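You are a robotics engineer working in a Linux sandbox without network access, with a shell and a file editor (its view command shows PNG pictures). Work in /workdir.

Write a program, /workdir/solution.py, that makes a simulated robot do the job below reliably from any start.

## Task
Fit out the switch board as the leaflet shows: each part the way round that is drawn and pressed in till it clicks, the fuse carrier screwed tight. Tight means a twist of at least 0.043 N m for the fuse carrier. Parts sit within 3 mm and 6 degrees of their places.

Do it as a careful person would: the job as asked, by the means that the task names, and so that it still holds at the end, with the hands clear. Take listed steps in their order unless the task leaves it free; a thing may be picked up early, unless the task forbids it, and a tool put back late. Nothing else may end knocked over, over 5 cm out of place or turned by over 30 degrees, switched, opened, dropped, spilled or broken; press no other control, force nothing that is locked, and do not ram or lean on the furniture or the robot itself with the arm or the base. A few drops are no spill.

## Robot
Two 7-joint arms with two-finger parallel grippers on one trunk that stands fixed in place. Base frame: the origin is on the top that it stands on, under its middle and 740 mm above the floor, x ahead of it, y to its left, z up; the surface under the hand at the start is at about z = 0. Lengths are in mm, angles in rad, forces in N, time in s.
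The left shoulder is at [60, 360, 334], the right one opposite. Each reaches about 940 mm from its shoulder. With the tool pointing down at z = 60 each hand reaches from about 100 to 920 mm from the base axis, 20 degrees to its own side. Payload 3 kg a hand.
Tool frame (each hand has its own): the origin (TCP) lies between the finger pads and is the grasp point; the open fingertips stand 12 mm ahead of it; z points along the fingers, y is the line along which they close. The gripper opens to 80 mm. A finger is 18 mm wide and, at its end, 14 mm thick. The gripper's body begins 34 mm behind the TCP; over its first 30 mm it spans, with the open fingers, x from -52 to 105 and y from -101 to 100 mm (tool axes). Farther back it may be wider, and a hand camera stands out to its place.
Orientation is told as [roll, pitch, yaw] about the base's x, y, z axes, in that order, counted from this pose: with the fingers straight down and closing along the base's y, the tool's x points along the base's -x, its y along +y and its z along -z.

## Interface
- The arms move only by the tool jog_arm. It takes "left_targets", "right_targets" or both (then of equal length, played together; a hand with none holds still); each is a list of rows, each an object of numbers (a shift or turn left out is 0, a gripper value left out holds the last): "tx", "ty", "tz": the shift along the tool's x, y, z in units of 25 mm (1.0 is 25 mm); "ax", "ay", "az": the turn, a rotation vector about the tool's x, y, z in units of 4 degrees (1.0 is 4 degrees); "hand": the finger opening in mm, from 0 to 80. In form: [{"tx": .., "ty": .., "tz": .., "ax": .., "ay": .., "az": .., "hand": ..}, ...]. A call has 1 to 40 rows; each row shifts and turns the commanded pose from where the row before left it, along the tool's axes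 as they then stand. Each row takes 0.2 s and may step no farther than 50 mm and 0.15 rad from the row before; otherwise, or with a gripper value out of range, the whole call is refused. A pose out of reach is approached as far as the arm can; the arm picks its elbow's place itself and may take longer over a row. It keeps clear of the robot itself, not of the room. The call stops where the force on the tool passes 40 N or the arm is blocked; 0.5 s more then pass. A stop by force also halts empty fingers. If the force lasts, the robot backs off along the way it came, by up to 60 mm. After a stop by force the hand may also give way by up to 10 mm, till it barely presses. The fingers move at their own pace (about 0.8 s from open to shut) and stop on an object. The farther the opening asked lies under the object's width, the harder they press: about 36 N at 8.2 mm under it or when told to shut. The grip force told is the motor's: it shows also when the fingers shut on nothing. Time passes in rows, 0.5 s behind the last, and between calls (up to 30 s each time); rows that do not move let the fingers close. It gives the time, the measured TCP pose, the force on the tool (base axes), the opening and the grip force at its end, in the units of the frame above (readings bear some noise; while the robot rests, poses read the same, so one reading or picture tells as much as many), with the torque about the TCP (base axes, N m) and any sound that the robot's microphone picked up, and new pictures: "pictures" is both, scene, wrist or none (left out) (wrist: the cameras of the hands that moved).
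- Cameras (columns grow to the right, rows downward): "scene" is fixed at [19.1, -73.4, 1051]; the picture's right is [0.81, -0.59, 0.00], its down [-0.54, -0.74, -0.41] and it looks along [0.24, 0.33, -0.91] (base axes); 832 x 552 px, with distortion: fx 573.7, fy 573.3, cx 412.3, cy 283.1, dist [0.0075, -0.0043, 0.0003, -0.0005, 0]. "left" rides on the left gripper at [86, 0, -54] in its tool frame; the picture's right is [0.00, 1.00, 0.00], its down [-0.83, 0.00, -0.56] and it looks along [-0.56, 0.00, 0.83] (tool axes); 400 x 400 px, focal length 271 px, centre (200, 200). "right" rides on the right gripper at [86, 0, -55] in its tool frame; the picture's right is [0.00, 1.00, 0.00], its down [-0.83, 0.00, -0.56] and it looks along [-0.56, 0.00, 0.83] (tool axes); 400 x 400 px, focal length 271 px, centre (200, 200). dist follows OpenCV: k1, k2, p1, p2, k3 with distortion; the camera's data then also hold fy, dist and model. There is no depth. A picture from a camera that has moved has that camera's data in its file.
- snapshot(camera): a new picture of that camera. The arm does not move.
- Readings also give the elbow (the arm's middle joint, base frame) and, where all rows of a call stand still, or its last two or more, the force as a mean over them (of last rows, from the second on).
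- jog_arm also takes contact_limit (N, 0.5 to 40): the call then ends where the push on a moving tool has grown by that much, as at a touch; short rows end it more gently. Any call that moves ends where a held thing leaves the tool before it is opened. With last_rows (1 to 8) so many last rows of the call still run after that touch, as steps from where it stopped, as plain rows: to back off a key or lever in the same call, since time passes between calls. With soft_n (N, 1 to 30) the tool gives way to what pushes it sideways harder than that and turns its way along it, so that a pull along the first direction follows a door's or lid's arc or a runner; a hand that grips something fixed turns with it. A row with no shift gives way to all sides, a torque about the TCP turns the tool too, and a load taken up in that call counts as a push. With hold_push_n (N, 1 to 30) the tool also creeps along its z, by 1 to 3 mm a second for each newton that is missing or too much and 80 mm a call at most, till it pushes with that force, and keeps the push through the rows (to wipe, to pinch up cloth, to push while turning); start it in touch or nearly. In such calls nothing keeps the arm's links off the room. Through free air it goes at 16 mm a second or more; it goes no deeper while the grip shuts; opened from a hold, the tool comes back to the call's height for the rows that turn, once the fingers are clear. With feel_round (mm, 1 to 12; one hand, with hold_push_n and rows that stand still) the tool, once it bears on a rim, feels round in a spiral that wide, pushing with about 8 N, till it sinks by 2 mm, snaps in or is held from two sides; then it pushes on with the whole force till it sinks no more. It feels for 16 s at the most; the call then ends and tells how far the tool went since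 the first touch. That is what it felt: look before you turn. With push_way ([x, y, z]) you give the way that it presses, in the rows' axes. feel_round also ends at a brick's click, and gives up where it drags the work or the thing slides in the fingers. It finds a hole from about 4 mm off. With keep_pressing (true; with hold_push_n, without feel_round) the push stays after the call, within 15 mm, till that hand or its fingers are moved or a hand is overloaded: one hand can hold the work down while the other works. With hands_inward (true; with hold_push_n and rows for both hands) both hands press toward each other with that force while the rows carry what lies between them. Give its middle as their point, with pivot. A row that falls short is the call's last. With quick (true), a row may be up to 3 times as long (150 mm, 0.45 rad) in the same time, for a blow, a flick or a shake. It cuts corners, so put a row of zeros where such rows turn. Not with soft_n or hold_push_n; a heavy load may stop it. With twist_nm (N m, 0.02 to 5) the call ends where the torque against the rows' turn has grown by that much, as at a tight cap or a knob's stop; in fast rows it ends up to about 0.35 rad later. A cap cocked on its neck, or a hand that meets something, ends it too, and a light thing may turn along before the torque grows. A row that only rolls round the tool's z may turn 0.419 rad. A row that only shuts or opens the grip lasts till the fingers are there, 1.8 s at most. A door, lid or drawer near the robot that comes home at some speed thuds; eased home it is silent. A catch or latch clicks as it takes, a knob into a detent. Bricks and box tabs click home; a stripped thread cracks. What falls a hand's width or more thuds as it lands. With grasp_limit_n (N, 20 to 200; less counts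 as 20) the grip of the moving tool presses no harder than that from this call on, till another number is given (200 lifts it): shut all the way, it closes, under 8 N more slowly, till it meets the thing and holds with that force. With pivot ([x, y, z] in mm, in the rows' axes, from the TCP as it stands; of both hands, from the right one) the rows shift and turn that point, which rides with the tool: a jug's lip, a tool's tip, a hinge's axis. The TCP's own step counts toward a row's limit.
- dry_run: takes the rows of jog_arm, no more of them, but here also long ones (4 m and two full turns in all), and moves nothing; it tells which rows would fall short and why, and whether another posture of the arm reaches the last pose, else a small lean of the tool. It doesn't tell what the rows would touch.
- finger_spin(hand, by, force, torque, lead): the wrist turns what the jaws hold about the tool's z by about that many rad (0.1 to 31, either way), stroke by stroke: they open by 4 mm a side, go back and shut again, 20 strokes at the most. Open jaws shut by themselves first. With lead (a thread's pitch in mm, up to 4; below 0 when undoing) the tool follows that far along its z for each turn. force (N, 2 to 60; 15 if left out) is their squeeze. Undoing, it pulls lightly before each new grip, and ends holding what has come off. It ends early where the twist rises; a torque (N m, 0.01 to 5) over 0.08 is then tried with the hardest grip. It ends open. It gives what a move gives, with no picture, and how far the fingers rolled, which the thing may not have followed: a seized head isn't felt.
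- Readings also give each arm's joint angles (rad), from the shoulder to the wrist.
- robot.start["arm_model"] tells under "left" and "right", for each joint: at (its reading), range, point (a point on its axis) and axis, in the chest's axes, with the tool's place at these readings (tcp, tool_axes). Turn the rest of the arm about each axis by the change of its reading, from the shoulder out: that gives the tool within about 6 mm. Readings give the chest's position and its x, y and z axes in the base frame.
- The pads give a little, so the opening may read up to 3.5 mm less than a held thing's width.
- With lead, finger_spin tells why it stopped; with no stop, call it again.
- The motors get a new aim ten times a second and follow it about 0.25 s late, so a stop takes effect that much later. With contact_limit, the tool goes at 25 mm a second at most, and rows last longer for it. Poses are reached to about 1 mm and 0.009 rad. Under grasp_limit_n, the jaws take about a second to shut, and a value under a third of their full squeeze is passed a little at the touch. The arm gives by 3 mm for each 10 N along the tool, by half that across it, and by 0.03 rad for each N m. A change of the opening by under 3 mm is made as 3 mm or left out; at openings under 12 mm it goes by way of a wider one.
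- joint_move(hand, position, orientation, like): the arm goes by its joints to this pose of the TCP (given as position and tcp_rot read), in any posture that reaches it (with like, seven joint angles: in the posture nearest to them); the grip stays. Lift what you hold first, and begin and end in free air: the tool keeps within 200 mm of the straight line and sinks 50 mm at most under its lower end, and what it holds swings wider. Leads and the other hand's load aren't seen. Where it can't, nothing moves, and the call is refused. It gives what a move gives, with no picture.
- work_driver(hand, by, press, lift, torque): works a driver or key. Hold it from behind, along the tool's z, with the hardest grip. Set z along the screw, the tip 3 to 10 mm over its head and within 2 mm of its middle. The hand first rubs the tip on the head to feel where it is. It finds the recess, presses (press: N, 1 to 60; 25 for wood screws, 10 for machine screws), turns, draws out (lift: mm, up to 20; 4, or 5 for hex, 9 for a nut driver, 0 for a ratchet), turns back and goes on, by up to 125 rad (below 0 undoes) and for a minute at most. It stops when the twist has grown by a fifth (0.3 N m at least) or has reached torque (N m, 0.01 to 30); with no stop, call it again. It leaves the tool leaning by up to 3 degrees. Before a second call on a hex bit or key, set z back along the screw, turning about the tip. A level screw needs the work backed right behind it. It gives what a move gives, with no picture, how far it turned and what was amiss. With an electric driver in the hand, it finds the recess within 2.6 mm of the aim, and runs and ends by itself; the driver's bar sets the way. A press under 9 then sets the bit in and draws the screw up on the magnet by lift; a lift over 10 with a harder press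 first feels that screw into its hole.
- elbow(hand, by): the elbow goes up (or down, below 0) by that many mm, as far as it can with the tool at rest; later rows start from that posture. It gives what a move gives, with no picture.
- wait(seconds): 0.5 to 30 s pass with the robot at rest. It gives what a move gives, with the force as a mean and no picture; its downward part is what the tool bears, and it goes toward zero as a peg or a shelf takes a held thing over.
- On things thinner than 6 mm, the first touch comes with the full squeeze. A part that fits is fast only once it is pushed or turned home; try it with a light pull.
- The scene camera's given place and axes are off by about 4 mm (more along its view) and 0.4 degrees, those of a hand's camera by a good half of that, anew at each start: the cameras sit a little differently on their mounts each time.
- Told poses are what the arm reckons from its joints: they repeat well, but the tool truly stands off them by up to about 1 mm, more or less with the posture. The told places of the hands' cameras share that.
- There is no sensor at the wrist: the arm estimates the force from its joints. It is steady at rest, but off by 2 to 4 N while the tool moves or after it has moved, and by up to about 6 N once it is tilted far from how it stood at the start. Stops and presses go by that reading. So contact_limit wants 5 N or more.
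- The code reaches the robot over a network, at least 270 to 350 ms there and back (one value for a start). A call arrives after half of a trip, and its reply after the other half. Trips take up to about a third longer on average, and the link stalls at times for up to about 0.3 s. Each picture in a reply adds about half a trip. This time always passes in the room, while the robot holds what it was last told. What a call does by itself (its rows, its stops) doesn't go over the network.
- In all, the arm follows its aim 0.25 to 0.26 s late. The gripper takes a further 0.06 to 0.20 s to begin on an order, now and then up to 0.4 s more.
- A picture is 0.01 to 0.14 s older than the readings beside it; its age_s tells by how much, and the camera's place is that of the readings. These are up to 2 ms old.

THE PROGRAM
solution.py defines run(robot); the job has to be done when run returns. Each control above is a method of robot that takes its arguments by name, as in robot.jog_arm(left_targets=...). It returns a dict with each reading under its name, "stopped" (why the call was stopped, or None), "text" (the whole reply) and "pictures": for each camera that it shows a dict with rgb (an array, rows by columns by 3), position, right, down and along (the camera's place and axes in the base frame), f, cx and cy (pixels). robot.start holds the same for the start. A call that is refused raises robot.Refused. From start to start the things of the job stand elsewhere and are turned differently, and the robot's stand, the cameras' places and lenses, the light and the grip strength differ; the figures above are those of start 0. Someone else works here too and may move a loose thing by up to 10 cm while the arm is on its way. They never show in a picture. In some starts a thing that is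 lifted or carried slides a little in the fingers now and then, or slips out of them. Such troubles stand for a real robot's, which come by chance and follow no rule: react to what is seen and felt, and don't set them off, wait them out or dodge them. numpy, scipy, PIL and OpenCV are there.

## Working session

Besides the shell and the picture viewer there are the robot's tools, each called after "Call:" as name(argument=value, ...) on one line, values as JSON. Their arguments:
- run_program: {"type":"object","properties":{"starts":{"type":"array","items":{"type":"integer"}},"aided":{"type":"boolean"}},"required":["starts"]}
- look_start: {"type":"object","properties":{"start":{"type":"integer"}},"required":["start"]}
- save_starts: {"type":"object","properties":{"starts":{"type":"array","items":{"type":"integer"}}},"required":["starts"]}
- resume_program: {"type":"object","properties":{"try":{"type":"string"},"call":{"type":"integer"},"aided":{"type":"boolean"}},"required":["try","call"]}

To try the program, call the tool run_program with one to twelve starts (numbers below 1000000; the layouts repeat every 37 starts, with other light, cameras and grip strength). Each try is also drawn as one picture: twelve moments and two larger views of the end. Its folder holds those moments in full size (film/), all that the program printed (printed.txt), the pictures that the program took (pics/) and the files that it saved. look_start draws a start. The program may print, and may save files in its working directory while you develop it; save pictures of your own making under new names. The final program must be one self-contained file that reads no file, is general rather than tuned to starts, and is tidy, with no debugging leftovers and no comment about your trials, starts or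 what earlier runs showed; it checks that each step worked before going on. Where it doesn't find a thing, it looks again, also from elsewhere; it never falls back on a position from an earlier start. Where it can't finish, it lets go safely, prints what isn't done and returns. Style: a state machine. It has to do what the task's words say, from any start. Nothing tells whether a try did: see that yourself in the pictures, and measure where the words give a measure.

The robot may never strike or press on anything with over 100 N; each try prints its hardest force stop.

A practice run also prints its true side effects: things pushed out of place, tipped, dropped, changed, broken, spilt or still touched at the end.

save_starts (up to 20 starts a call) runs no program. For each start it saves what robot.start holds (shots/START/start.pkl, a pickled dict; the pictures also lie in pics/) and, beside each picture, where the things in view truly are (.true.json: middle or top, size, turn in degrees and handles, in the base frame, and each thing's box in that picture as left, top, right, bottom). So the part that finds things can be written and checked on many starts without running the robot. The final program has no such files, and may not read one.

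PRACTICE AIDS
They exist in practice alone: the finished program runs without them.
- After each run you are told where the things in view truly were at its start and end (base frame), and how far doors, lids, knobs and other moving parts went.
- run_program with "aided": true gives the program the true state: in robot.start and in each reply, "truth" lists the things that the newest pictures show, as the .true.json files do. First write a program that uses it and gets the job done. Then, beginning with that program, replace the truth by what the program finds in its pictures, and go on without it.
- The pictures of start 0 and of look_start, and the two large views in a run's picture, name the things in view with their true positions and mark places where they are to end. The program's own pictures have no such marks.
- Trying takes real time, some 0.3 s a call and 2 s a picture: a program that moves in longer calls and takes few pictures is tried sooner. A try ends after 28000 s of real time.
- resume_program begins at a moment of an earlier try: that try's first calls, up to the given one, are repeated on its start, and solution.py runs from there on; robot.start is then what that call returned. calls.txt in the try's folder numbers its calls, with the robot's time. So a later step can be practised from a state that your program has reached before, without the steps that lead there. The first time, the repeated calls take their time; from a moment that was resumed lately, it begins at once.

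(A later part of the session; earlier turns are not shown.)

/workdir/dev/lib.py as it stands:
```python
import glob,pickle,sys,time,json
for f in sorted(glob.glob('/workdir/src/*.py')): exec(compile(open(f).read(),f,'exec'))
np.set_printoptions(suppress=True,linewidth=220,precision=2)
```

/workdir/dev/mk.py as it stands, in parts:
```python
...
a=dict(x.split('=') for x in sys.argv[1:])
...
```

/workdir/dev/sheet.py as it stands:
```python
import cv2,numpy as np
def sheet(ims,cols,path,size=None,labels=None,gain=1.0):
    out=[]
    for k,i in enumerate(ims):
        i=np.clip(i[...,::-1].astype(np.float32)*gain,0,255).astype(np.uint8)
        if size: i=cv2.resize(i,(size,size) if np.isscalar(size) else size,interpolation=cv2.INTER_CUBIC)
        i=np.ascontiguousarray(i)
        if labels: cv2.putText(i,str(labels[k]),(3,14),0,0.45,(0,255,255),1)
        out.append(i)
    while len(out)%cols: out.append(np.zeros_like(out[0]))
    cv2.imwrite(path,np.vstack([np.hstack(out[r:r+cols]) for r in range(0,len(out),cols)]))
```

View /workdir/runs/057_start227/film.png

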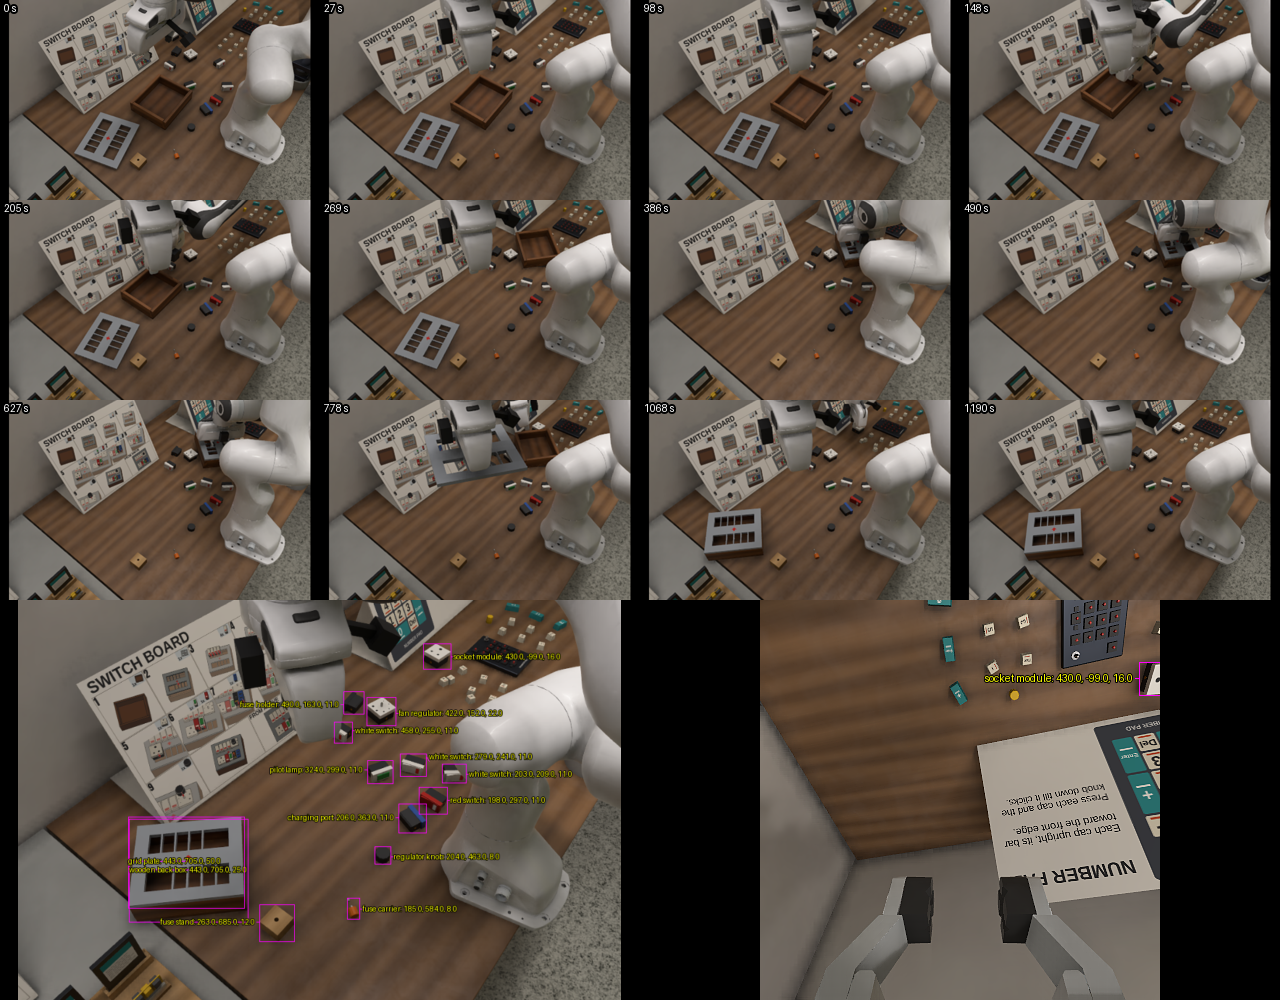

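```bash
cd /workdir && cut -c1-220 runs/057_start227/calls.txt | sed -n 75,215p
```

```text
75 254.4 s snapshot
76 257.7 s jog_arm
77 258.1 s snapshot
78 260.4 s jog_arm
79 262.4 s jog_arm
80 264.2 s jog_arm
81 266.3 s joint_move
82 268.6 s joint_move
83 270.5 s joint_move
84 270.9 s snapshot
85 275.4 s jog_arm
86 277.4 s jog_arm
87 278.6 s jog_arm
88 280.5 s jog_arm
89 291.6 s joint_move
90 295.2 s joint_move
91 296.7 s jog_arm
92 297.0 s snapshot
93 300.1 s jog_arm
94 300.5 s snapshot
95 302.5 s jog_arm
96 303.8 s jog_arm
97 305.7 s jog_arm
98 308.6 s joint_move
99 310.8 s joint_move
100 311.1 s snapshot
101 314.2 s jog_arm
102 314.6 s snapshot
103 316.4 s jog_arm
104 317.7 s jog_arm
105 319.4 s jog_arm
106 322.0 s joint_move
107 324.9 s joint_move
108 330.5 s joint_move
109 330.9 s snapshot
110 334.8 s joint_move
111 335.2 s snapshot
112 337.5 s joint_move
113 337.9 s snapshot
114 346.5 s joint_move
115 351.2 s joint_move
116 354.9 s joint_move
117 355.2 s snapshot
118 358.3 s jog_arm
119 358.6 s snapshot
120 360.6 s jog_arm
121 362.1 s jog_arm
122 363.1 s jog_arm
123 364.2 s jog_arm
124 365.6 s jog_arm
125 366.6 s jog_arm
126 367.7 s jog_arm
127 368.7 s jog_arm
128 386.1 s jog_arm
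129 388.1 s jog_arm
130 392.2 s joint_move
131 395.9 s joint_move
132 398.9 s joint_move
133 399.3 s snapshot
134 402.8 s joint_move
135 403.2 s snapshot
136 408.3 s joint_move
137 408.7 s snapshot
138 417.9 s joint_move
139 421.4 s joint_move
140 425.7 s jog_arm
141 427.9 s jog_arm
142 429.3 s jog_arm
143 431.2 s jog_arm
144 441.1 s joint_move
145 442.4 s jog_arm
146 442.7 s snapshot
147 445.9 s jog_arm
148 446.2 s snapshot
149 448.3 s jog_arm
150 450.3 s jog_arm
151 452.1 s jog_arm
152 454.8 s joint_move
153 460.0 s joint_move
154 460.4 s snapshot
155 463.5 s jog_arm
156 463.9 s snapshot
157 466.0 s jog_arm
158 467.0 s jog_arm
159 468.1 s jog_arm
160 469.5 s jog_arm
161 470.5 s jog_arm
162 471.6 s jog_arm
163 472.7 s jog_arm
164 489.8 s jog_arm
165 491.6 s jog_arm
166 497.2 s joint_move
167 499.6 s joint_move
168 502.4 s joint_move
169 502.7 s snapshot
170 508.4 s joint_move
171 508.8 s snapshot
172 511.6 s joint_move
173 512.0 s snapshot
174 522.7 s joint_move
175 526.8 s joint_move
176 530.4 s joint_move
177 530.7 s snapshot
178 533.9 s jog_arm
179 534.2 s snapshot
180 535.9 s jog_arm
181 537.0 s jog_arm
182 538.1 s jog_arm
183 539.7 s jog_arm
184 540.8 s jog_arm
185 541.9 s jog_arm
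186 542.9 s jog_arm
187 560.4 s jog_arm
188 562.3 s jog_arm
189 566.4 s joint_move
190 569.9 s joint_move
191 572.8 s joint_move
192 573.2 s snapshot
193 576.2 s joint_move
194 576.5 s snapshot
195 579.3 s joint_move
196 579.6 s snapshot
197 590.9 s joint_move
198 594.9 s joint_move
199 598.5 s joint_move
200 598.8 s snapshot
201 601.9 s jog_arm
202 602.2 s snapshot
203 604.1 s jog_arm
204 605.4 s jog_arm
205 607.0 s jog_arm
206 608.1 s jog_arm
207 609.1 s jog_arm
208 610.2 s jog_arm
209 627.5 s jog_arm
210 629.3 s jog_arm
211 633.5 s joint_move
212 637.1 s joint_move
213 640.6 s joint_move
214 641.0 s snapshot
215 644.2 s joint_move
```

```bash
cd /workdir && cat src/50_job.py
```

```text
# ----------------------------------------------------------------------------
# The job
# ----------------------------------------------------------------------------

State = enum.Enum("State", "RISE SURVEY CHOOSE FETCH HAND_OVER SET_DOWN INSERT PRESS SCREW VERIFY "
                           "RECOVER LOOK_AROUND FINISH END")

TOURS = {"right": [(360, -230, 0), (360, 0, 0), (240, -10, 180), (330, -200, 180)],
         "left": [(360, 210, 0), (360, 440, 0), (360, 670, 0), (330, 700, 180), (370, 480, 180), (350, 240, 180),
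                  (240, 130, 180)]}
PUSH = 29.0
IN_SEAT = (1, 1, 2, 0.01, 0.01, 0.01)
PATIENCE, CHORES = 14, 14


class Job:
    """The state machine. Each state is a method that gives the next state."""

    def __init__(self, robot):
        readings = dict(robot.start)
        chest = frame(*readings["chest axes"], readings["chest position"])
        arms = {name: Kinematics(readings["arm_model"][name], chest) for name in TOURS}
        self.room = Room([arm.shoulder for arm in arms.values()], readings["pictures"]["scene"]["position"])
        self.hands = [Hand(name, arm, robot, readings, self.room) for name, arm in arms.items()]
        for hand, partner in zip(self.hands, self.hands[::-1]):
            hand.partner = partner
        self.planner = Planner(self.room, self.hands)
        self.way = self.seat = self.purpose = self.worker = self.setback = self.rest = self.place = None
        self.setbacks = self.chores = self.surveys = 0
        self.put_in = self.caught = self.looked = False
        self.pushes, self.turned, self.overview = 0, 0.0, []

    def work(self):
        state = State.RISE
        while state is not State.END:
            try:
                state = getattr(self, state.name.lower())()
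            except Exception as error:
                print(f"{state.name}: {error}")
                self.setbacks += 1
                self.setback = error if isinstance(error, Setback) else Setback(error)
                state = State.END if state is State.FINISH else State.RECOVER

    @property
    def step(self):
        return self.room.steps[0]

    @property
    def holder(self):
        return next((hand for hand in self.hands if hand.load is not None), None)

    @property
    def held(self):
        """The parts that are neither loose nor fitted."""
        return [hand.load for hand in self.hands if hand.load is not None] + self.room.steps[:1] * self.put_in

    def go(self, hand, posture, pose):
        """Takes a hand to a pose, with the other arm out of its way."""
        self.worker = hand
        hand.partner.park()
        hand.travel(posture, pose)

    # Finding things

    def rise(self):
        for hand in self.hands:
            hand.slide(raised(hand.pose, 100), 40)
        return State.SURVEY

    def survey(self):
        views = []
        for hand in self.hands:
            own = []
            for x, y, heading in TOURS[hand.name]:
                poses = np.array([shift(x + dx, y, 245 + dz) @ turn(Z, (heading + 50 * self.surveys + yaw) * DEG) @ DOWN
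                                  for dx, dz in ((0, 0), (-40, 0), (40, 0), (0, 50)) for yaw in (0, -25, 25)])
                costs, postures = hand.reach(poses[:, None], hand.balls(), wanted=20)
                best = (costs + np.arange(len(poses)) / 4).argmin()
                own += self.look_from(costs[best], hand, postures[best], poses[best])
            if hand.bench is None:
                calibrate(hand, own)
            views += own
        untouched = self.way is None
        if untouched:
            views, self.overview = self.overview + views, self.overview or views
        self.room.find_big_parts(views, self.held)
        if untouched:
            self.room.chart_furniture(views)
        if self.setbacks > 6:
            self.room.things = [thing for thing in self.room.things if thing.sure or thing.kind in BIG_PARTS]
        others = self.room.find_small_parts(views, self.held)
        if untouched:
            self.room.clutter = others
        self.surveys += 1
        return State.CHOOSE

    def look_around(self):
        views, place = [], self.place * (1, 1, 0)
        for yaw in (0, 120, 240):
            side = turn(Z, (yaw + 50 * self.setbacks) * DEG)[:3, 0]
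            views += self.look_from(*self.planner.viewpoint(place, side))
        if views:
            self.room.find_big_parts(views, self.held, place)
            self.room.find_small_parts(views, self.held, place)
        self.looked = True
        return State.CHOOSE

    def look_from(self, cost, hand, posture, pose):
        """The picture from a pose, in a list that is empty if there is no way there."""
        try:
            if np.isfinite(cost):
                self.go(hand, posture, pose)
                return [hand.behind_load(hand.look())]
        except Setback as setback:
            if setback.place is not None:
                raise
        return []

    # Deciding

    def choose(self):
        room = self.room
        if not room.steps:
            return State.FINISH
        if room.base not in room.things + self.held:
            raise Missing("the back box is not in sight")
        if self.holder:
            return State.SET_DOWN if self.holder.load.askew else self.purpose
        if self.put_in:
            return State.VERIFY
        parts = [thing for thing in room.things if thing.kind == self.step.kind]
        lost = room.fallen & set(room.missing([])) if self.setbacks < 4 else ()
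        if lost or not parts:
            raise Missing(f"no {min(lost, default=self.step.kind)} is in sight")
        early = room.done < 2 and self.chores < CHORES - 5
        self.way = self.planner.rescue() or early and self.planner.preparation() or self.planner.next_way(parts)
        if not self.way or self.chores > CHORES:
            raise Setback(f"neither hand can bring the {self.step.kind} to its seat", parts[0].middle)
        return State.FETCH

    # Handling

    def fetch(self):
        _, thing, hand, grip, width, posture, purpose, _, _ = self.way
        kind, planned = thing.kind, thing.pose @ inv(grip)
        self.go(hand, posture, approach(planned)[0])
        hand.set_fingers(min(width + SPARE, OPEN))
        hand.snags.append(posture)
        for distance in (HOVER / 3, 0.0):
            view = self.room.past_screens(hand.look(), thing)
            hidden = thing.kind in SMALL_PARTS and view.shows(apply(thing.pose, thing.shape.bulk)).mean() < 0.3
            if not (hidden or thing.follow([view], 0.42 if distance else 0.3) or self.looked and not distance):
                raise Setback(f"the {kind} is not where it was", thing.middle)
            facing = thing.pose[2, 2] > 0.9 and thing.pose[:3, 2] @ unit(view.eye - thing.middle) > 0.6
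            if facing and not hidden and not thing.askew:
                self.room.read_face(thing, view)
            goal = thing.pose @ inv(grip)
            if thing.kind != kind or gap(goal, planned) > 6 or norm(twist(goal, planned)[3:]) > 0.15:
                hand.snags.pop()
                hand.slide(approach(planned)[0])
                return State.CHOOSE
            hand.ease(goal @ shift(z=-distance), f"the {kind}")
        hand.close_on(thing, width, width / 2 if purpose is State.SET_DOWN else 4.0)
        hand.snags.pop()
        self.room.things.remove(thing)
        self.rest = rests_for(thing)[0] if self.way.goal is None else self.way.goal
        self.purpose, self.looked = purpose, False
        thing.askew = kind in SMALL_PARTS and (thing.askew or abs(self.rest[2, 2] - thing.pose[2, 2]) > 0.2)
        hand.slide(approach(goal)[0])
        hand.check_load()
        return State.CHOOSE

    def hand_over(self):
        giver, taker, thing = self.holder, self.holder.partner, self.holder.load
        taking, width = taking_grip(thing.kind, giver.grip)
        cost, giving, posture, pose = self.planner.meeting(giver, giver.grip, taking)
        if not np.isfinite(cost):
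            self.purpose = State.SET_DOWN
            raise Setback("the hands have no room to meet")
        self.go(giver, giving, pose @ inv(giver.grip))
        giver.measure_grip(giver.look())
        thing.pose = giver.pose @ giver.grip
        self.worker = taker
        taker.set_fingers(min(width + 18, OPEN))
        taker.travel(posture, approach(thing.pose @ inv(taking))[0])
        for distance in (HOVER / 3, 0.0):
            giver.check_load()
            thing.pose, _ = fit(thing.shape, thing.pose, [taker.look()], (2, 1, 2, 0.01, 0.06, 0.01), giver.pose,
                                backdrop=None)
            taker.ease(thing.pose @ inv(taking) @ shift(z=-distance), f"the {thing.kind}")
        taker.close_on(thing, width)
        giver.let_go(22)
        giver.withdraw(HOVER)
        taker.check_load()
        taker.measure_grip(taker.look())
        self.rest = np.eye(4)
        fits = abs(taker.grip[1, 1]) > 0.9 or thing.kind == "fuse carrier"
        self.purpose = State.INSERT if fits and thing.kind == self.step.kind else State.SET_DOWN
        return State.CHOOSE

    def set_down(self):
        hand, thing = self.holder, self.holder.load
        poses, later = self.planner.destinations(thing, self.rest, self.way.spare)
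        costs, postures = self.planner.grasp_costs(hand, thing, [raised(pose, min(self.setbacks, 6)) for pose in poses],
                                                   [hand.grip] * len(poses), hand.opening)
        if not np.isfinite(costs + later).any():
            self.way = self.way._replace(spare=())
            raise Setback(f"there is no room to set the {thing.kind} down")
        best = (costs + later).argmin()
        goal = poses[best] @ inv(hand.grip)
        self.go(hand, postures[best], approach(goal)[0])
        if thing.kind in SMALL_PARTS:
            thing.askew = not hand.measure_grip(hand.look()) or thing.askew
            goal = raised(goal, -apply(goal @ hand.grip, thing.shape.corners)[:, 2].min())
        hand.feel_to(goal @ shift(z=-3), 4.0)
        hand.check_load()
        doubt, early = 18 if thing.askew else 6, gap(hand.pose, goal) - 3
        if early > doubt + 4 * self.setbacks:
            raise Setback(f"something lies where the {thing.kind} was to go", poses[best][:3, 3])
        thing.askew = thing.askew or thing.kind in SMALL_PARTS and early > doubt
        hand.lower(doubt)
        hand.let_go()
        thing.pose = rested(thing.shape, poses[best], thing.middle)
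        hand.withdraw(HOVER)
        self.chores += 1
        if thing.askew:
            self.room.fallen.add(thing.kind)
            self.place = thing.middle
            return State.LOOK_AROUND
        self.room.things.append(thing)
        return State.CHOOSE

    # Fitting

    def aim(self, height):
        """The tool's pose that holds the part this high over its seat."""
        return self.room.base.pose @ self.seat @ shift(z=height) @ inv(self.worker.grip)

    def height(self):
        return twist(self.aim(0) @ self.worker.grip, self.worker.pose @ self.worker.grip)[2]

    def insert(self):
        hand, step, base = self.holder, self.step, self.room.base
        cost, posture, self.seat = self.planner.seating(hand, step, hand.grip)
        if not np.isfinite(cost):
            return State.SET_DOWN
        self.worker = hand
        planned = self.aim(HOVER)
        self.go(hand, posture, planned)
        hand.snags.append(posture)
        for height in (step.depth + 15, step.depth + 2):
            view = hand.look()
            if not hand.measure_grip(view) or step.kind in MODULES and not hand.load.sure:
                self.purpose = State.SET_DOWN
                raise Setback(f"the {step.kind} sits badly in the fingers")
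            hidden = step.kind == "grid plate" and (self.looked or gap(view.tool, planned) > 20)
            if not (hidden or base.follow([hand.behind_load(view)], 0.33 if self.looked else 0.42)):
                raise Setback("the board is not where it was", base.middle)
            if hand.load.kind != step.kind or norm(twist(self.aim(HOVER), planned)[3:]) > 0.5:
                self.purpose = State.INSERT if hand.load.kind == step.kind else State.SET_DOWN
                hand.snags.pop()
                hand.slide(planned)
                return State.CHOOSE
            hand.ease(self.aim(height), "the seat")
        hand.snags.pop()
        hand.settle(self.aim(height))
        hand.sounds = ""
        self.enter(hand, step)
        if step.kind != "fuse carrier":
            hand.press(PUSH)
        part = hand.let_go(8)
        self.put_in, self.pushes, self.turned = True, 0, 0.0
        if step.kind == "fuse carrier":
            return State.SCREW
        if step.kind == "grid plate":
            base.kind, base.shape, self.seat = "board", board([step]), step.seats[0]
            base.pose = rested(base.shape, turn(Z, np.arctan2(part.pose[1, 0], part.pose[0, 0])), part.middle)
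        hand.withdraw(HOVER)
        self.caught = hand.snapped
        return State.VERIFY

    def enter(self, hand, step):
        """Lowers the part into its seat, feeling round for the opening if it stands on the rim."""
        entered = 5.0 if step.kind == "fuse carrier" else step.depth - 4.5
        hand.slide(self.aim(0), 3.0, contact_limit=TOUCH + 1)
        if self.height() > entered:
            hand.press(10, steps=int((self.height() - entered) / 3) + 3)
        if self.height() > entered:
            hand.jog([{}] * 3, hold_push_n=10.0, feel_round=3.5)
        hand.check_load()
        if self.height() > entered:
            hand.withdraw(HOVER - self.height())
            self.purpose = State.SET_DOWN if self.setbacks % 3 == 2 else State.INSERT
            puzzling = self.setbacks % 3 == 1 or not self.room.done
            raise Setback(f"the {step.kind} did not enter its seat", self.room.base.middle if puzzling else None)

    def press(self):
        """Pushes a part home with the fingertips."""
        hand, kind = self.worker, self.step.kind
        top = SHAPES[kind].bulk[:, 2].max() if kind in SMALL_PARTS else 0.0
        aside = -12.0 if "switch" in kind else 0.0
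        goal = hand.upright(apply(self.room.base.pose @ self.seat, (0, aside, top + FINGERTIP)))
        hand.set_fingers(14 if kind == "fan regulator" else 0)
        hand.ease(raised(goal, self.step.depth + 4), f"the {kind}")
        hand.sounds = ""
        hand.slide(raised(goal, -3), 3.0, contact_limit=TOUCH)
        hand.press(PUSH + 3)
        self.pushes += 1
        flush = hand.pose[2, 3] < goal[2, 3] + 1 and self.room.base.pose[2, 3] < 2.5
        hand.withdraw(HOVER)
        self.caught = hand.snapped or flush and self.pushes > 2
        return State.VERIFY

    def screw(self):
        """Turns the carrier down its thread till it meets the twist twice running."""
        hand = self.worker
        hand.set_fingers(CAP + 9)
        hand.ease(hand.upright(apply(self.room.base.pose @ self.seat, (0, 0, 18))), "the fuse carrier")
        rises = 0
        for _ in range(5):
            angle, risen = hand.spin(7.0)
            self.turned, rises = self.turned + angle, rises + 1 if risen else 0
            if rises == 2 or not angle + risen:
                break
        self.caught = rises == 2 and self.turned > np.pi
        if rises and not self.caught:
            hand.spin(-self.turned - 1)
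            self.turned = 0.0
        hand.set_fingers(CAP + 12)
        hand.withdraw(HOVER)
        return State.VERIFY

    def hover(self):
        """Brings an empty hand over the seat, unless one is there."""
        above = raised(self.room.base.pose @ self.seat, HOVER)
        if gap(self.worker.pose @ shift(z=FINGERTIP), above) > 30:
            options = [(hand, grip, *self.planner.seating(hand, self.step, grip))
                       for hand in self.hands for grip in front_grips(self.step.kind)[0]]
            hand, grip, cost, posture, seat = min(options, key=lambda option: option[2])
            if not np.isfinite(cost):
                raise Setback(f"neither hand reaches the {self.step.kind} in its seat")
            self.go(hand, posture, raised(self.room.base.pose @ seat, HOVER) @ inv(grip))
        return self.worker

    def verify(self):
        """A part is fitted once it has clicked or is tight, and a picture shows it in its seat."""
        room, kind, hand = self.room, self.step.kind, self.hover()
        view = hand.look()
        if not room.base.follow([view], 0.45):
            if kind == "grid plate" and not self.caught:
                self.take_back()
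            raise Setback("the board is not where it was", room.base.middle)
        seat = room.base.pose @ self.seat
        guesses = [raised(seat, height) for height in (0, 4, 8)]
        _, support = best_fit(SHAPES[kind], guesses, [view], IN_SEAT, seat, backdrop=None)
        if not self.caught:
            if support < 0.4 or self.pushes > 2:
                self.take_back()
                raise Setback(f"the {kind} is not in its seat", seat[:3, 3])
            self.setbacks += 1
            return State.FINISH if self.setbacks > PATIENCE else State.SCREW if kind == "fuse carrier" else State.PRESS
        if support < 0.2:
            raise Setback(f"the {kind} does not show in its seat", seat[:3, 3])
        if kind == "grid plate":
            room.base.pose = arrow_way(seat, [view]) @ shift(z=-DECK)
        room.done += 1
        room.base.shape = board(STEPS[:room.done])
        self.put_in = self.caught = False
        self.setbacks = self.chores = 0
        return State.CHOOSE

    # Trouble

    def take_back(self):
        """Counts the part that was put in as loose again, to be looked for and lifted off."""
        base = self.room.base
        self.put_in = False
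        if self.step.kind == "grid plate":
            base.kind, base.shape = "back box", SHAPES["back box"]
            base.pose = rested(base.shape, base.pose, base.middle)
        self.room.fallen.add(self.step.kind)

    def recover(self):
        if self.setbacks > PATIENCE:
            return State.FINISH
        hand = self.worker
        if hand is not None:
            _, free, lowest = hand.headroom(hand.joints[None])
            if free[0] < 10 or lowest[0] < 45:
                hand.withdraw(50)
        if isinstance(self.setback, Missing) or self.setbacks % 5 == 0 and not self.holder:
            return State.SURVEY
        self.place = self.setback.place
        return State.CHOOSE if self.place is None else State.LOOK_AROUND

    def finish(self):
        for step in self.room.steps:
            print(f"Not done: the {step.kind} is not fitted.")
        if self.holder:
            hand = self.holder
            try:
                self.set_down()
            except Setback:
                hand.lower(hand.pose[2, 3])
                hand.set_fingers(min(hand.opening + 10, OPEN))
                hand.load = None
                hand.withdraw(HOVER)
        for hand in self.hands:
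            hand.park()
        return State.END


def run(robot):
    Job(robot).work()
```

```bash
cd /workdir && ls runs/057_start227/pics/*.png | xargs -n1 basename | tr '\n' ' '; echo; grep -c snapshot runs/057_start227/calls.txt; cat dev/data.py; cat dev/mk.py; cat dev/trace.py
```

```text
000_left.png 000_right.png 000_scene.png 006_right.png 009_right.png 012_right.png 014_right.png 018_left.png 021_left.png 023_left.png 026_left.png 029_left.png 031_left.png 035_left.png 043_right.png 046_right.png 052_right.png 061_right.png 066_left.png 071_right.png 073_right.png 077_right.png 079_right.png 096_right.png 098_right.png 106_right.png 115_left.png 117_left.png 124_left.png 126_left.png 134_right.png 136_right.png 138_right.png 143_left.png 145_left.png 161_right.png 163_right.png 166_right.png 176_left.png 178_left.png 185_left.png 187_left.png 201_right.png 203_right.png 205_right.png 210_left.png 212_left.png 226_right.png 228_right.png 230_right.png 235_left.png 237_left.png 250_right.png 252_right.png 255_right.png 265_left.png 267_left.png 275_left.png 279_right.png 281_right.png 283_right.png 290_left.png 292_left.png 301_right.png 303_right.png 305_right.png 309_left.png 311_left.png 319_right.png 321_right.png 323_right.png 327_left.png 329_left.png 337_right.png 339_right.png 341_right.png 345_left.png 347_left.png 354_right.png 356_right.png 358_right.png 362_left.png 364_left.png 379_right.png 381_right.png 383_right.png 397_right.png 400_right.png 402_right.png 406_left.png 409_left.png 414_right.png 416_right.png 420_left.png 426_right.png 
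92
import pickle,sys; sys.path.insert(0,'dev')
from sheet import *
exec(open('dev/lib.py').read())
exec(open('dev/trace.py').read().split('import builtins')[0])
NM={'socket module':'socket','regulator knob':'knob','wooden back box':'back box'}
def true_pose(t):
    n=NM.get(t['name'],t['name']); sh=SHAPES[n]
    return n,shift(*t['centre'])@turn(Z,t['yaw']*DEG)@turn(Y,-t['tilt']*DEG)@shift(*-sh.middle)
def truths(r): return [true_pose(t) for t in r['truth'] if NM.get(t['name'],t['name']) in SHAPES]
np.set_printoptions(precision=2,suppress=True,linewidth=220)
Thing.askew=False; Job.place=None; Job.looked=False
class H:
    def __init__(s,name): s.name=name; s.mount=np.eye(4); s.bench=np.array([4.4,.25,-.28])
class Run:
    """Views and saved job states of a traced run."""
    def __init__(s,name):
        s.dir=glob.glob(f'runs/{name}*')[0]; looks,s.saves=pickle.load(open(s.dir+'/log.pkl','rb')); s.looks={r['n']:r for r in looks}
        last=s.job(max(s.saves)[0]); s.hands={h.name:h for h in last.hands}
    def job(s,n,state=None):
        j=loads(s.saves[max(k for k in s.saves if k[0]<=n and state in (None,k[1]))]); j.room.__dict__.setdefault('fallen',set()); j.room.__dict__.setdefault('bumps',[]); return j
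    def view(s,n):
        r=s.looks[n]; h=H(r['hand']); h.pose,h.opening=r['pose'],r['opening']; h.mount,h.bench=s.hands[h.name].mount,s.hands[h.name].bench
        f=sorted(glob.glob(f"{s.dir}/pics/*t.png"),key=lambda f:int(f.split('/')[-1].split('_')[0]))[-len(s.looks):][sorted(s.looks).index(n)]; pic=json.load(open(f[:-3]+'json')); pic['rgb']=cv2.imread(f)[...,::-1]
        v=View(h,pic).behind_fingers(); v.raw=pic['rgb']; v.rec=r; return v
def overlay(sh,T,v,size=320,reach=2,backdrop='table',pad=10):
    P,d,w,_=find_edges(sh,T,v,reach,backdrop); px=v.project(P); a=np.clip(v.project(apply(T,sh.corners)),0,400)
    m=(a.min(0)+a.max(0))/2; s=size/(np.ptp(a,axis=0).max()+pad); A=np.array([[s,0,size/2-m[0]*s],[0,s,size/2-m[1]*s]])
    im=cv2.warpAffine(np.uint8(255*(np.clip(v.image,0,255)/255)**.7),A,(size,size),flags=cv2.INTER_CUBIC)
    for q,dd,ww in zip(px@A[:,:2].T+A[:,2],d,w): cv2.circle(im,tuple(int(round(a)) for a in q),1,(0,255,255) if abs(dd)<.8 and ww>.1 else (255,0,255),-1)
    return im
"""mk.py [stop=STATE,n] [resume=run,call,STATE] [hook=file]"""
import sys,glob,pickle,base64
a=dict(x.split('=') for x in sys.argv[1:])
s=''.join(open(f).read() for f in sorted(glob.glob('/workdir/src/*.py')))+open('/workdir/dev/trace.py').read()
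stop=a.get('stop'); s+='STOP = %r\n'%((stop.split(',')[0],int(stop.split(',')[1])) if stop else None,)
res=None
if 'resume' in a:
    run,n,st=a['resume'].split(','); saves=pickle.load(open(glob.glob(f'/workdir/runs/{run}*/log.pkl')[0],'rb'))[1]
    res=(int(n),st,base64.b64encode(saves[int(n),st]).decode())
s+='RESUME = %r\nHOOK = None\n'%(res,)
if 'hook' in a: s+=open(a['hook']).read()
open('/workdir/solution.py','w').write(s); compile(s,'solution.py','exec')


# ---- development tracing ----
import pickle, io, base64, zlib, time, traceback
np.set_printoptions(suppress=True, linewidth=200, precision=2)
G = globals()
class _P(pickle.Pickler):
    def persistent_id(s, o):
        if isinstance(o, _R): return 'robot'
        if isinstance(o, State): return 'state ' + o.name
        if isinstance(o, type) and G.get(o.__name__) is o: return 'cls ' + o.__name__
        if isinstance(o, Shape):
            for k, v in SHAPES.items():
                if v is o: return 'shape ' + k
        if isinstance(o, View) or isinstance(o, dict) and 'rgb' in o: return 'none'
class _U(pickle.Unpickler):
    robot = None
    def persistent_load(s, p):
        a, _, b = p.partition(' ')
        return {'robot': lambda: s.robot, 'state': lambda: State[b], 'cls': lambda: G[b], 'shape': lambda: SHAPES[b], 'none': lambda: None}[a]()
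def dumps(o):
    f = io.BytesIO(); _P(f).dump(o); return zlib.compress(f.getvalue())
def loads(b, robot=None):
    u = _U(io.BytesIO(zlib.decompress(b))); u.robot = robot; return u.load()
class _R:
    def __init__(s, robot): s.r, s.n, s.start, s.Refused, s.truth, s.state, s.looks, s.saves, s.clock = robot, 0, robot.start, robot.Refused, None, '', [], {}, 0
    def __getattr__(s, name):
        def call(**kw):
            r = getattr(s.r, name)(**kw)
            s.n += 1
            s.truth = r.get('truth'); s.clock = r.get('clock', s.clock)
            if name == 'joint_move' and abs(np.array(r[kw['hand'] + '_joint angles']) - kw['like']).max() > 0.25: print('   #%d POSTURE' % s.n, np.array(kw['like']), r[kw['hand'] + '_joint angles'])
            if name != 'snapshot':
                odd = {k: v for k, v in r.items() if 'joints allow' not in k and not k.startswith('stopped') and k not in ('text', 'stops so far', 'head pan, tilt', 'pictures', 'truth', 'clock', 'stopped') and not k.startswith(('left_', 'right_', 'chest', 'stopped in'))}
                if odd or r.get('stopped') or 'hold_push_n' in kw or name not in ('jog_arm', 'joint_move'):
                    h = kw.get('hand') or ('left' if 'left_targets' in kw else 'right')
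                    print('   #%d' % s.n, name, str(r.get('stopped'))[:90], odd, 'F', r.get(h + '_force'), 'w', r.get(h + '_gripper_width'))
            return r
        return call
import builtins
TRACE = io.StringIO()
def print(*a, **k): builtins.print(*a, **k, file=TRACE)
def true_near(robot, p):
    T = [t for t in robot.truth or [] if norm(np.array(t['centre']) - p) < 25]
    return [(t['name'], (np.array(t['centre']) - p).round(1).tolist(), t['yaw'], t.get('tilt')) for t in T]
def install(job, R):
    look, follow, grip = Hand.look, Thing.follow, Hand.measure_grip
    def _look(h):
        v = look(h)
        R.looks.append(dict(n=R.n, hand=h.name, state=R.state, pose=h.pose, opening=h.opening, mount=h.mount, bench=h.bench, truth=R.truth,
                            load=h.load and h.load.kind, grip=h.grip, step=job.room.steps and job.room.steps[0].kind, done=job.room.done))
        return v
    def _follow(t, views, *a, **k):
        p = t.pose; n0 = len(FITS); ok = follow(t, views, *a, **k); d = twist(p, t.pose)
        if R.state in ('FETCH', 'INSERT', 'VERIFY', 'PRESS') or not ok: print('   #%d follow' % R.n, t.kind, ok, np.array(FITS[n0:]), (t.pose - p)[:3, 3], '%.1f' % (norm(d[3:]) / DEG), true_near(R, t.middle) if VERBOSE else '')
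        return ok
    def _grip(h, *a, **k):
        p = h.grip; n0 = len(FITS); r = grip(h, *a, **k); d = twist(np.eye(4), h.grip @ inv(p))
        print('   #%d grip' % R.n, np.array(FITS[n0:] if len(FITS) - n0 < 4 else [FITS[n0], max(FITS[n0:]), FITS[-1]]), (h.grip - p)[:3, 3], d[3:] / DEG)
        return r
    f0, t0 = G['fit'], G['tell_apart']
    def _fit(*a, **k):
        r = f0(*a, **k); FITS.append(r[1]); return r
    def _tell(*a, **k):
        r = t0(*a, **k); FITS.append(-max(x[1] for x in r.values())); return r
    b0, m0, press, enter = G['best_fit'], G['face_match'], Hand.press, Job.enter
    def _best(*a, **k):
        r = b0(*a, **k)
        if R.state == 'VERIFY' and a[3] is IN_SEAT: print('   seen %.2f' % r[1], twist(a[4], r[0]), job.caught)
        return r
    def _face(*a):
        r = m0(*a); FITS.append(-r); return r
    def _press(h, limit, **k):
        press(h, limit, **k)
        if R.state == 'INSERT': print('   nudged' if limit < 15 else '   pressed', twist(h.pose, job.aim(0)), h.sounds)
        else: print('   pressed again', h.pose[2, 3], h.sounds)
    def _enter(j, hand, step):
        try: enter(j, hand, step)
        finally:
            if hand.load: print('   entered', twist(hand.pose, j.aim(0)))
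    G['fit'], G['tell_apart'], G['best_fit'], G['face_match'], Hand.press, Job.enter = _fit, _tell, _best, _face, _press, _enter
    Hand.look, Thing.follow, Hand.measure_grip = _look, _follow, _grip
    for st in State:
        if st is State.END: continue
        def wrap(fn, st=st):
            def go(self):
                R.state = st.name; R.saves[R.n, st.name] = dumps(self); c = time.process_time(); n0 = len(FITS)
                if st is not State.CHOOSE: print('#%d %.0fs %s %s' % (R.n, R.clock, st.name, self.step.kind if self.room.steps else ''))
                if STOP and (st.name, self.room.done) == STOP: return State.END
                try: out = fn(self)
                except Setback: raise
                except Exception: print('CRASH', traceback.format_exc()[-700:]); raise
                if st is State.CHOOSE and out is State.FETCH:
                    w = self.way; print('   way %.1f' % w.cost, w.thing.kind, w.thing.middle.round(), w.hand.name, w.purpose.name, 'tilt %.0f' % (np.arccos(min(1, -(w.thing.pose @ inv(w.grip))[2, 2])) / DEG), 'w', w.width, 'cpu %.1f' % (time.process_time() - c))
                if st is State.HAND_OVER: print('   fits', np.array(FITS[n0:]))
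                if st in (State.SURVEY, State.LOOK_AROUND):
                    print('   things', '; '.join('%s%s %d,%d%s' % (t.kind, '!' if t.sure else '', *t.middle[:2], ' ASKEW z%.0f' % t.middle[2] if t.askew else '') for t in self.room.things), 'clutter', len(self.room.clutter))
                return out
            return go
        setattr(Job, st.name.lower(), wrap(getattr(Job, st.name.lower())))
FITS, VERBOSE = [], True
def Job_fresh(job, R): return [Hand(h.name, h.arm, R, h.readings, job.room).parked for h in job.hands]
def run(robot):
    R = _R(robot)
    if RESUME:
        R.n, first, blob = RESUME
        job = loads(base64.b64decode(blob), R); job.hands[0].readings.update(robot.start)
        for h, f in zip(job.hands, Job_fresh(job, R)): h.parked = f
    else:
        job, first = Job(R), 'RISE'
    install(job, R)
    if first != 'RISE': Job.rise = lambda self: State[first]
    try:
        HOOK(job, R) if HOOK else job.work()
    except Exception:
        traceback.print_exc(); print(traceback.format_exc()[-900:])
    finally:
        R.saves[R.n, 'LAST'] = dumps(job)
        pickle.dump((R.looks, R.saves), open('log.pkl', 'wb'))
        print('END #%d %.0fs fitted %d cpu %.0f' % (R.n, R.clock, job.room.done, time.process_time()))
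        open('trace.txt', 'w').write(TRACE.getvalue()); builtins.print(TRACE.getvalue().splitlines()[-1])
```

```bash
cd /workdir && python3 -c "
import cv2,numpy as np
n='115_left 117_left 124_left 126_left 134_right 136_right 143_left 145_left 176_left 178_left 185_left 187_left'.split()
ims=[cv2.putText(cv2.imread(f'runs/057_start227/pics/{a}.png'),a,(5,20),0,0.6,(0,255,255),2) for a in n]
cv2.imwrite('/tmp/a.png',np.vstack([np.hstack(ims[i:i+4]) for i in (0,4,8)]))
"; python3 dev/mk.py stop=CHOOSE,2
```

```text
(no output)
```

View /tmp/a.png

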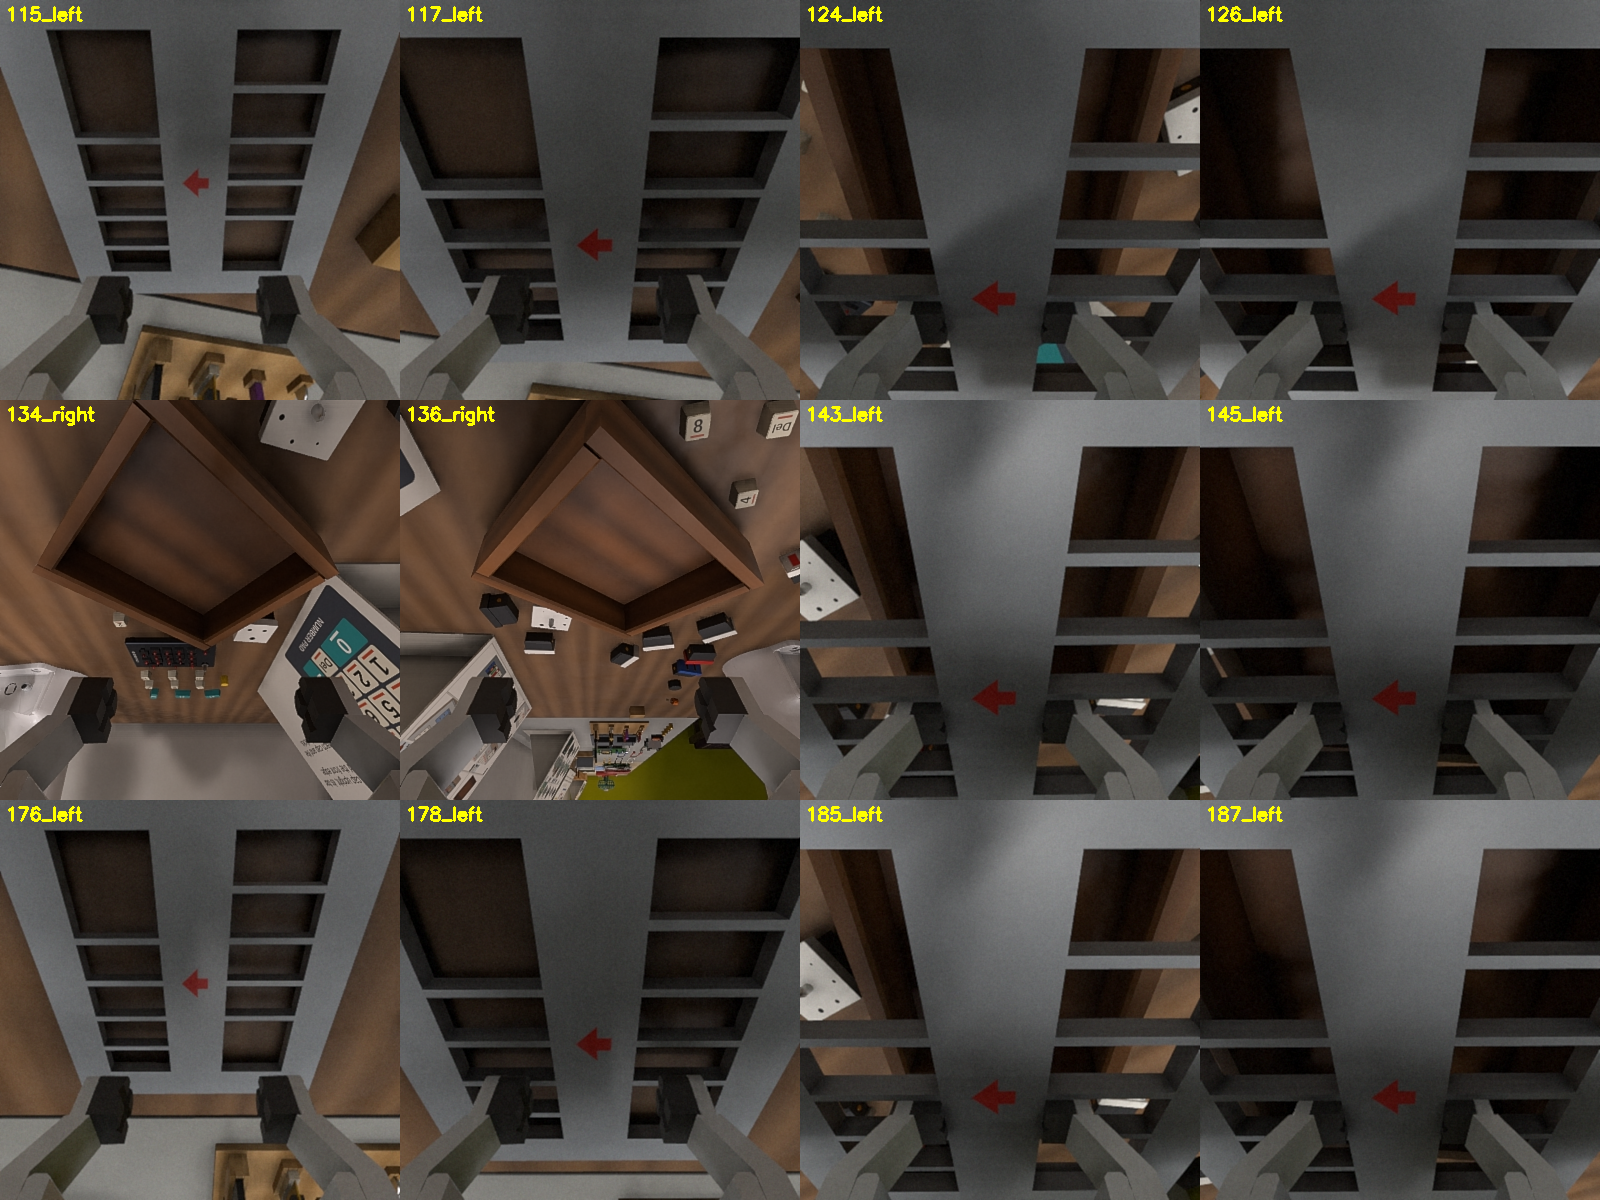

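Call:
run_program(starts=[227], aided=true)

```text
start 227: the program ran to its end; ended at 408 s after 158 calls; force stops 0; side effects: none; picture: runs/058_start227/film.png
truly, at the start (base frame, mm): wooden back box middle [357.0, 441.0, 25.0], turned -87.0 degrees; grid plate middle [403.0, 686.0, 8.0], turned -72.0 degrees; white switch middle [458.0, 255.0, 11.0], turned -94.0 degrees; white switch middle [203.0, 209.0, 11.0], turned -50.0 degrees; white switch middle [299.0, 109.0, 11.0], turned -15.0 degrees; fan regulator middle [422.0, 152.0, 22.0], turned 76.0 degrees; socket module middle [571.0, 83.0, 16.0], turned 173.0 degrees; red switch middle [198.0, 297.0, 11.0], turned -93.0 degrees; pilot lamp middle [324.0, 299.0, 11.0], turned -27.0 degrees; fuse holder middle [490.0, 163.0, 11.0], turned -173.0 degrees; charging port middle [206.0, 363.0, 11.0], turned 69.0 degrees; fuse carrier middle [185.0, 584.0, 8.0], turned -34.0 degrees; regulator knob middle [204.0, 463.0, 8.0], turned 143.0 degrees; fuse stand middle [263.0, 685.0, 12.0], turned -90.0 degrees; leaflet middle [638.0, 449.0, 133.0], turned -94.0 degrees; key chart middle [587.0, -210.0, 133.0], turned -90.0 degrees
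truly, at the end (base frame, mm): wooden back box middle [440.0, 302.0, 25.0], turned -90.0 degrees; grid plate middle [440.0, 302.0, 50.0], turned -90.0 degrees; white switch middle [280.0, 232.0, 11.0], turned -65.0 degrees; white switch middle [203.0, 209.0, 11.0], turned -50.0 degrees; white switch middle [478.0, 360.0, 55.0], turned -90.0 degrees; fan regulator middle [422.0, 152.0, 22.0], turned 76.0 degrees; socket module middle [491.0, 72.0, 16.0], turned 143.0 degrees; red switch middle [198.0, 297.0, 11.0], turned -93.0 degrees; pilot lamp middle [391.0, 71.0, 11.0], turned -117.0 degrees; fuse holder middle [490.0, 163.0, 11.0], turned -173.0 degrees; charging port middle [206.0, 363.0, 11.0], turned 69.0 degrees; fuse carrier middle [185.0, 584.0, 8.0], turned -34.0 degrees; regulator knob middle [204.0, 463.0, 8.0], turned 143.0 degrees; leaflet middle [638.0, 449.0, 133.0], turned -94.0 degrees; key cap middle [356.0, 5.0, 7.0], turned -113.0 degrees; fuse stand middle [263.0, 685.0, 12.0], turned -90.0 degrees
END #158 408s fitted 2 cpu 137
```

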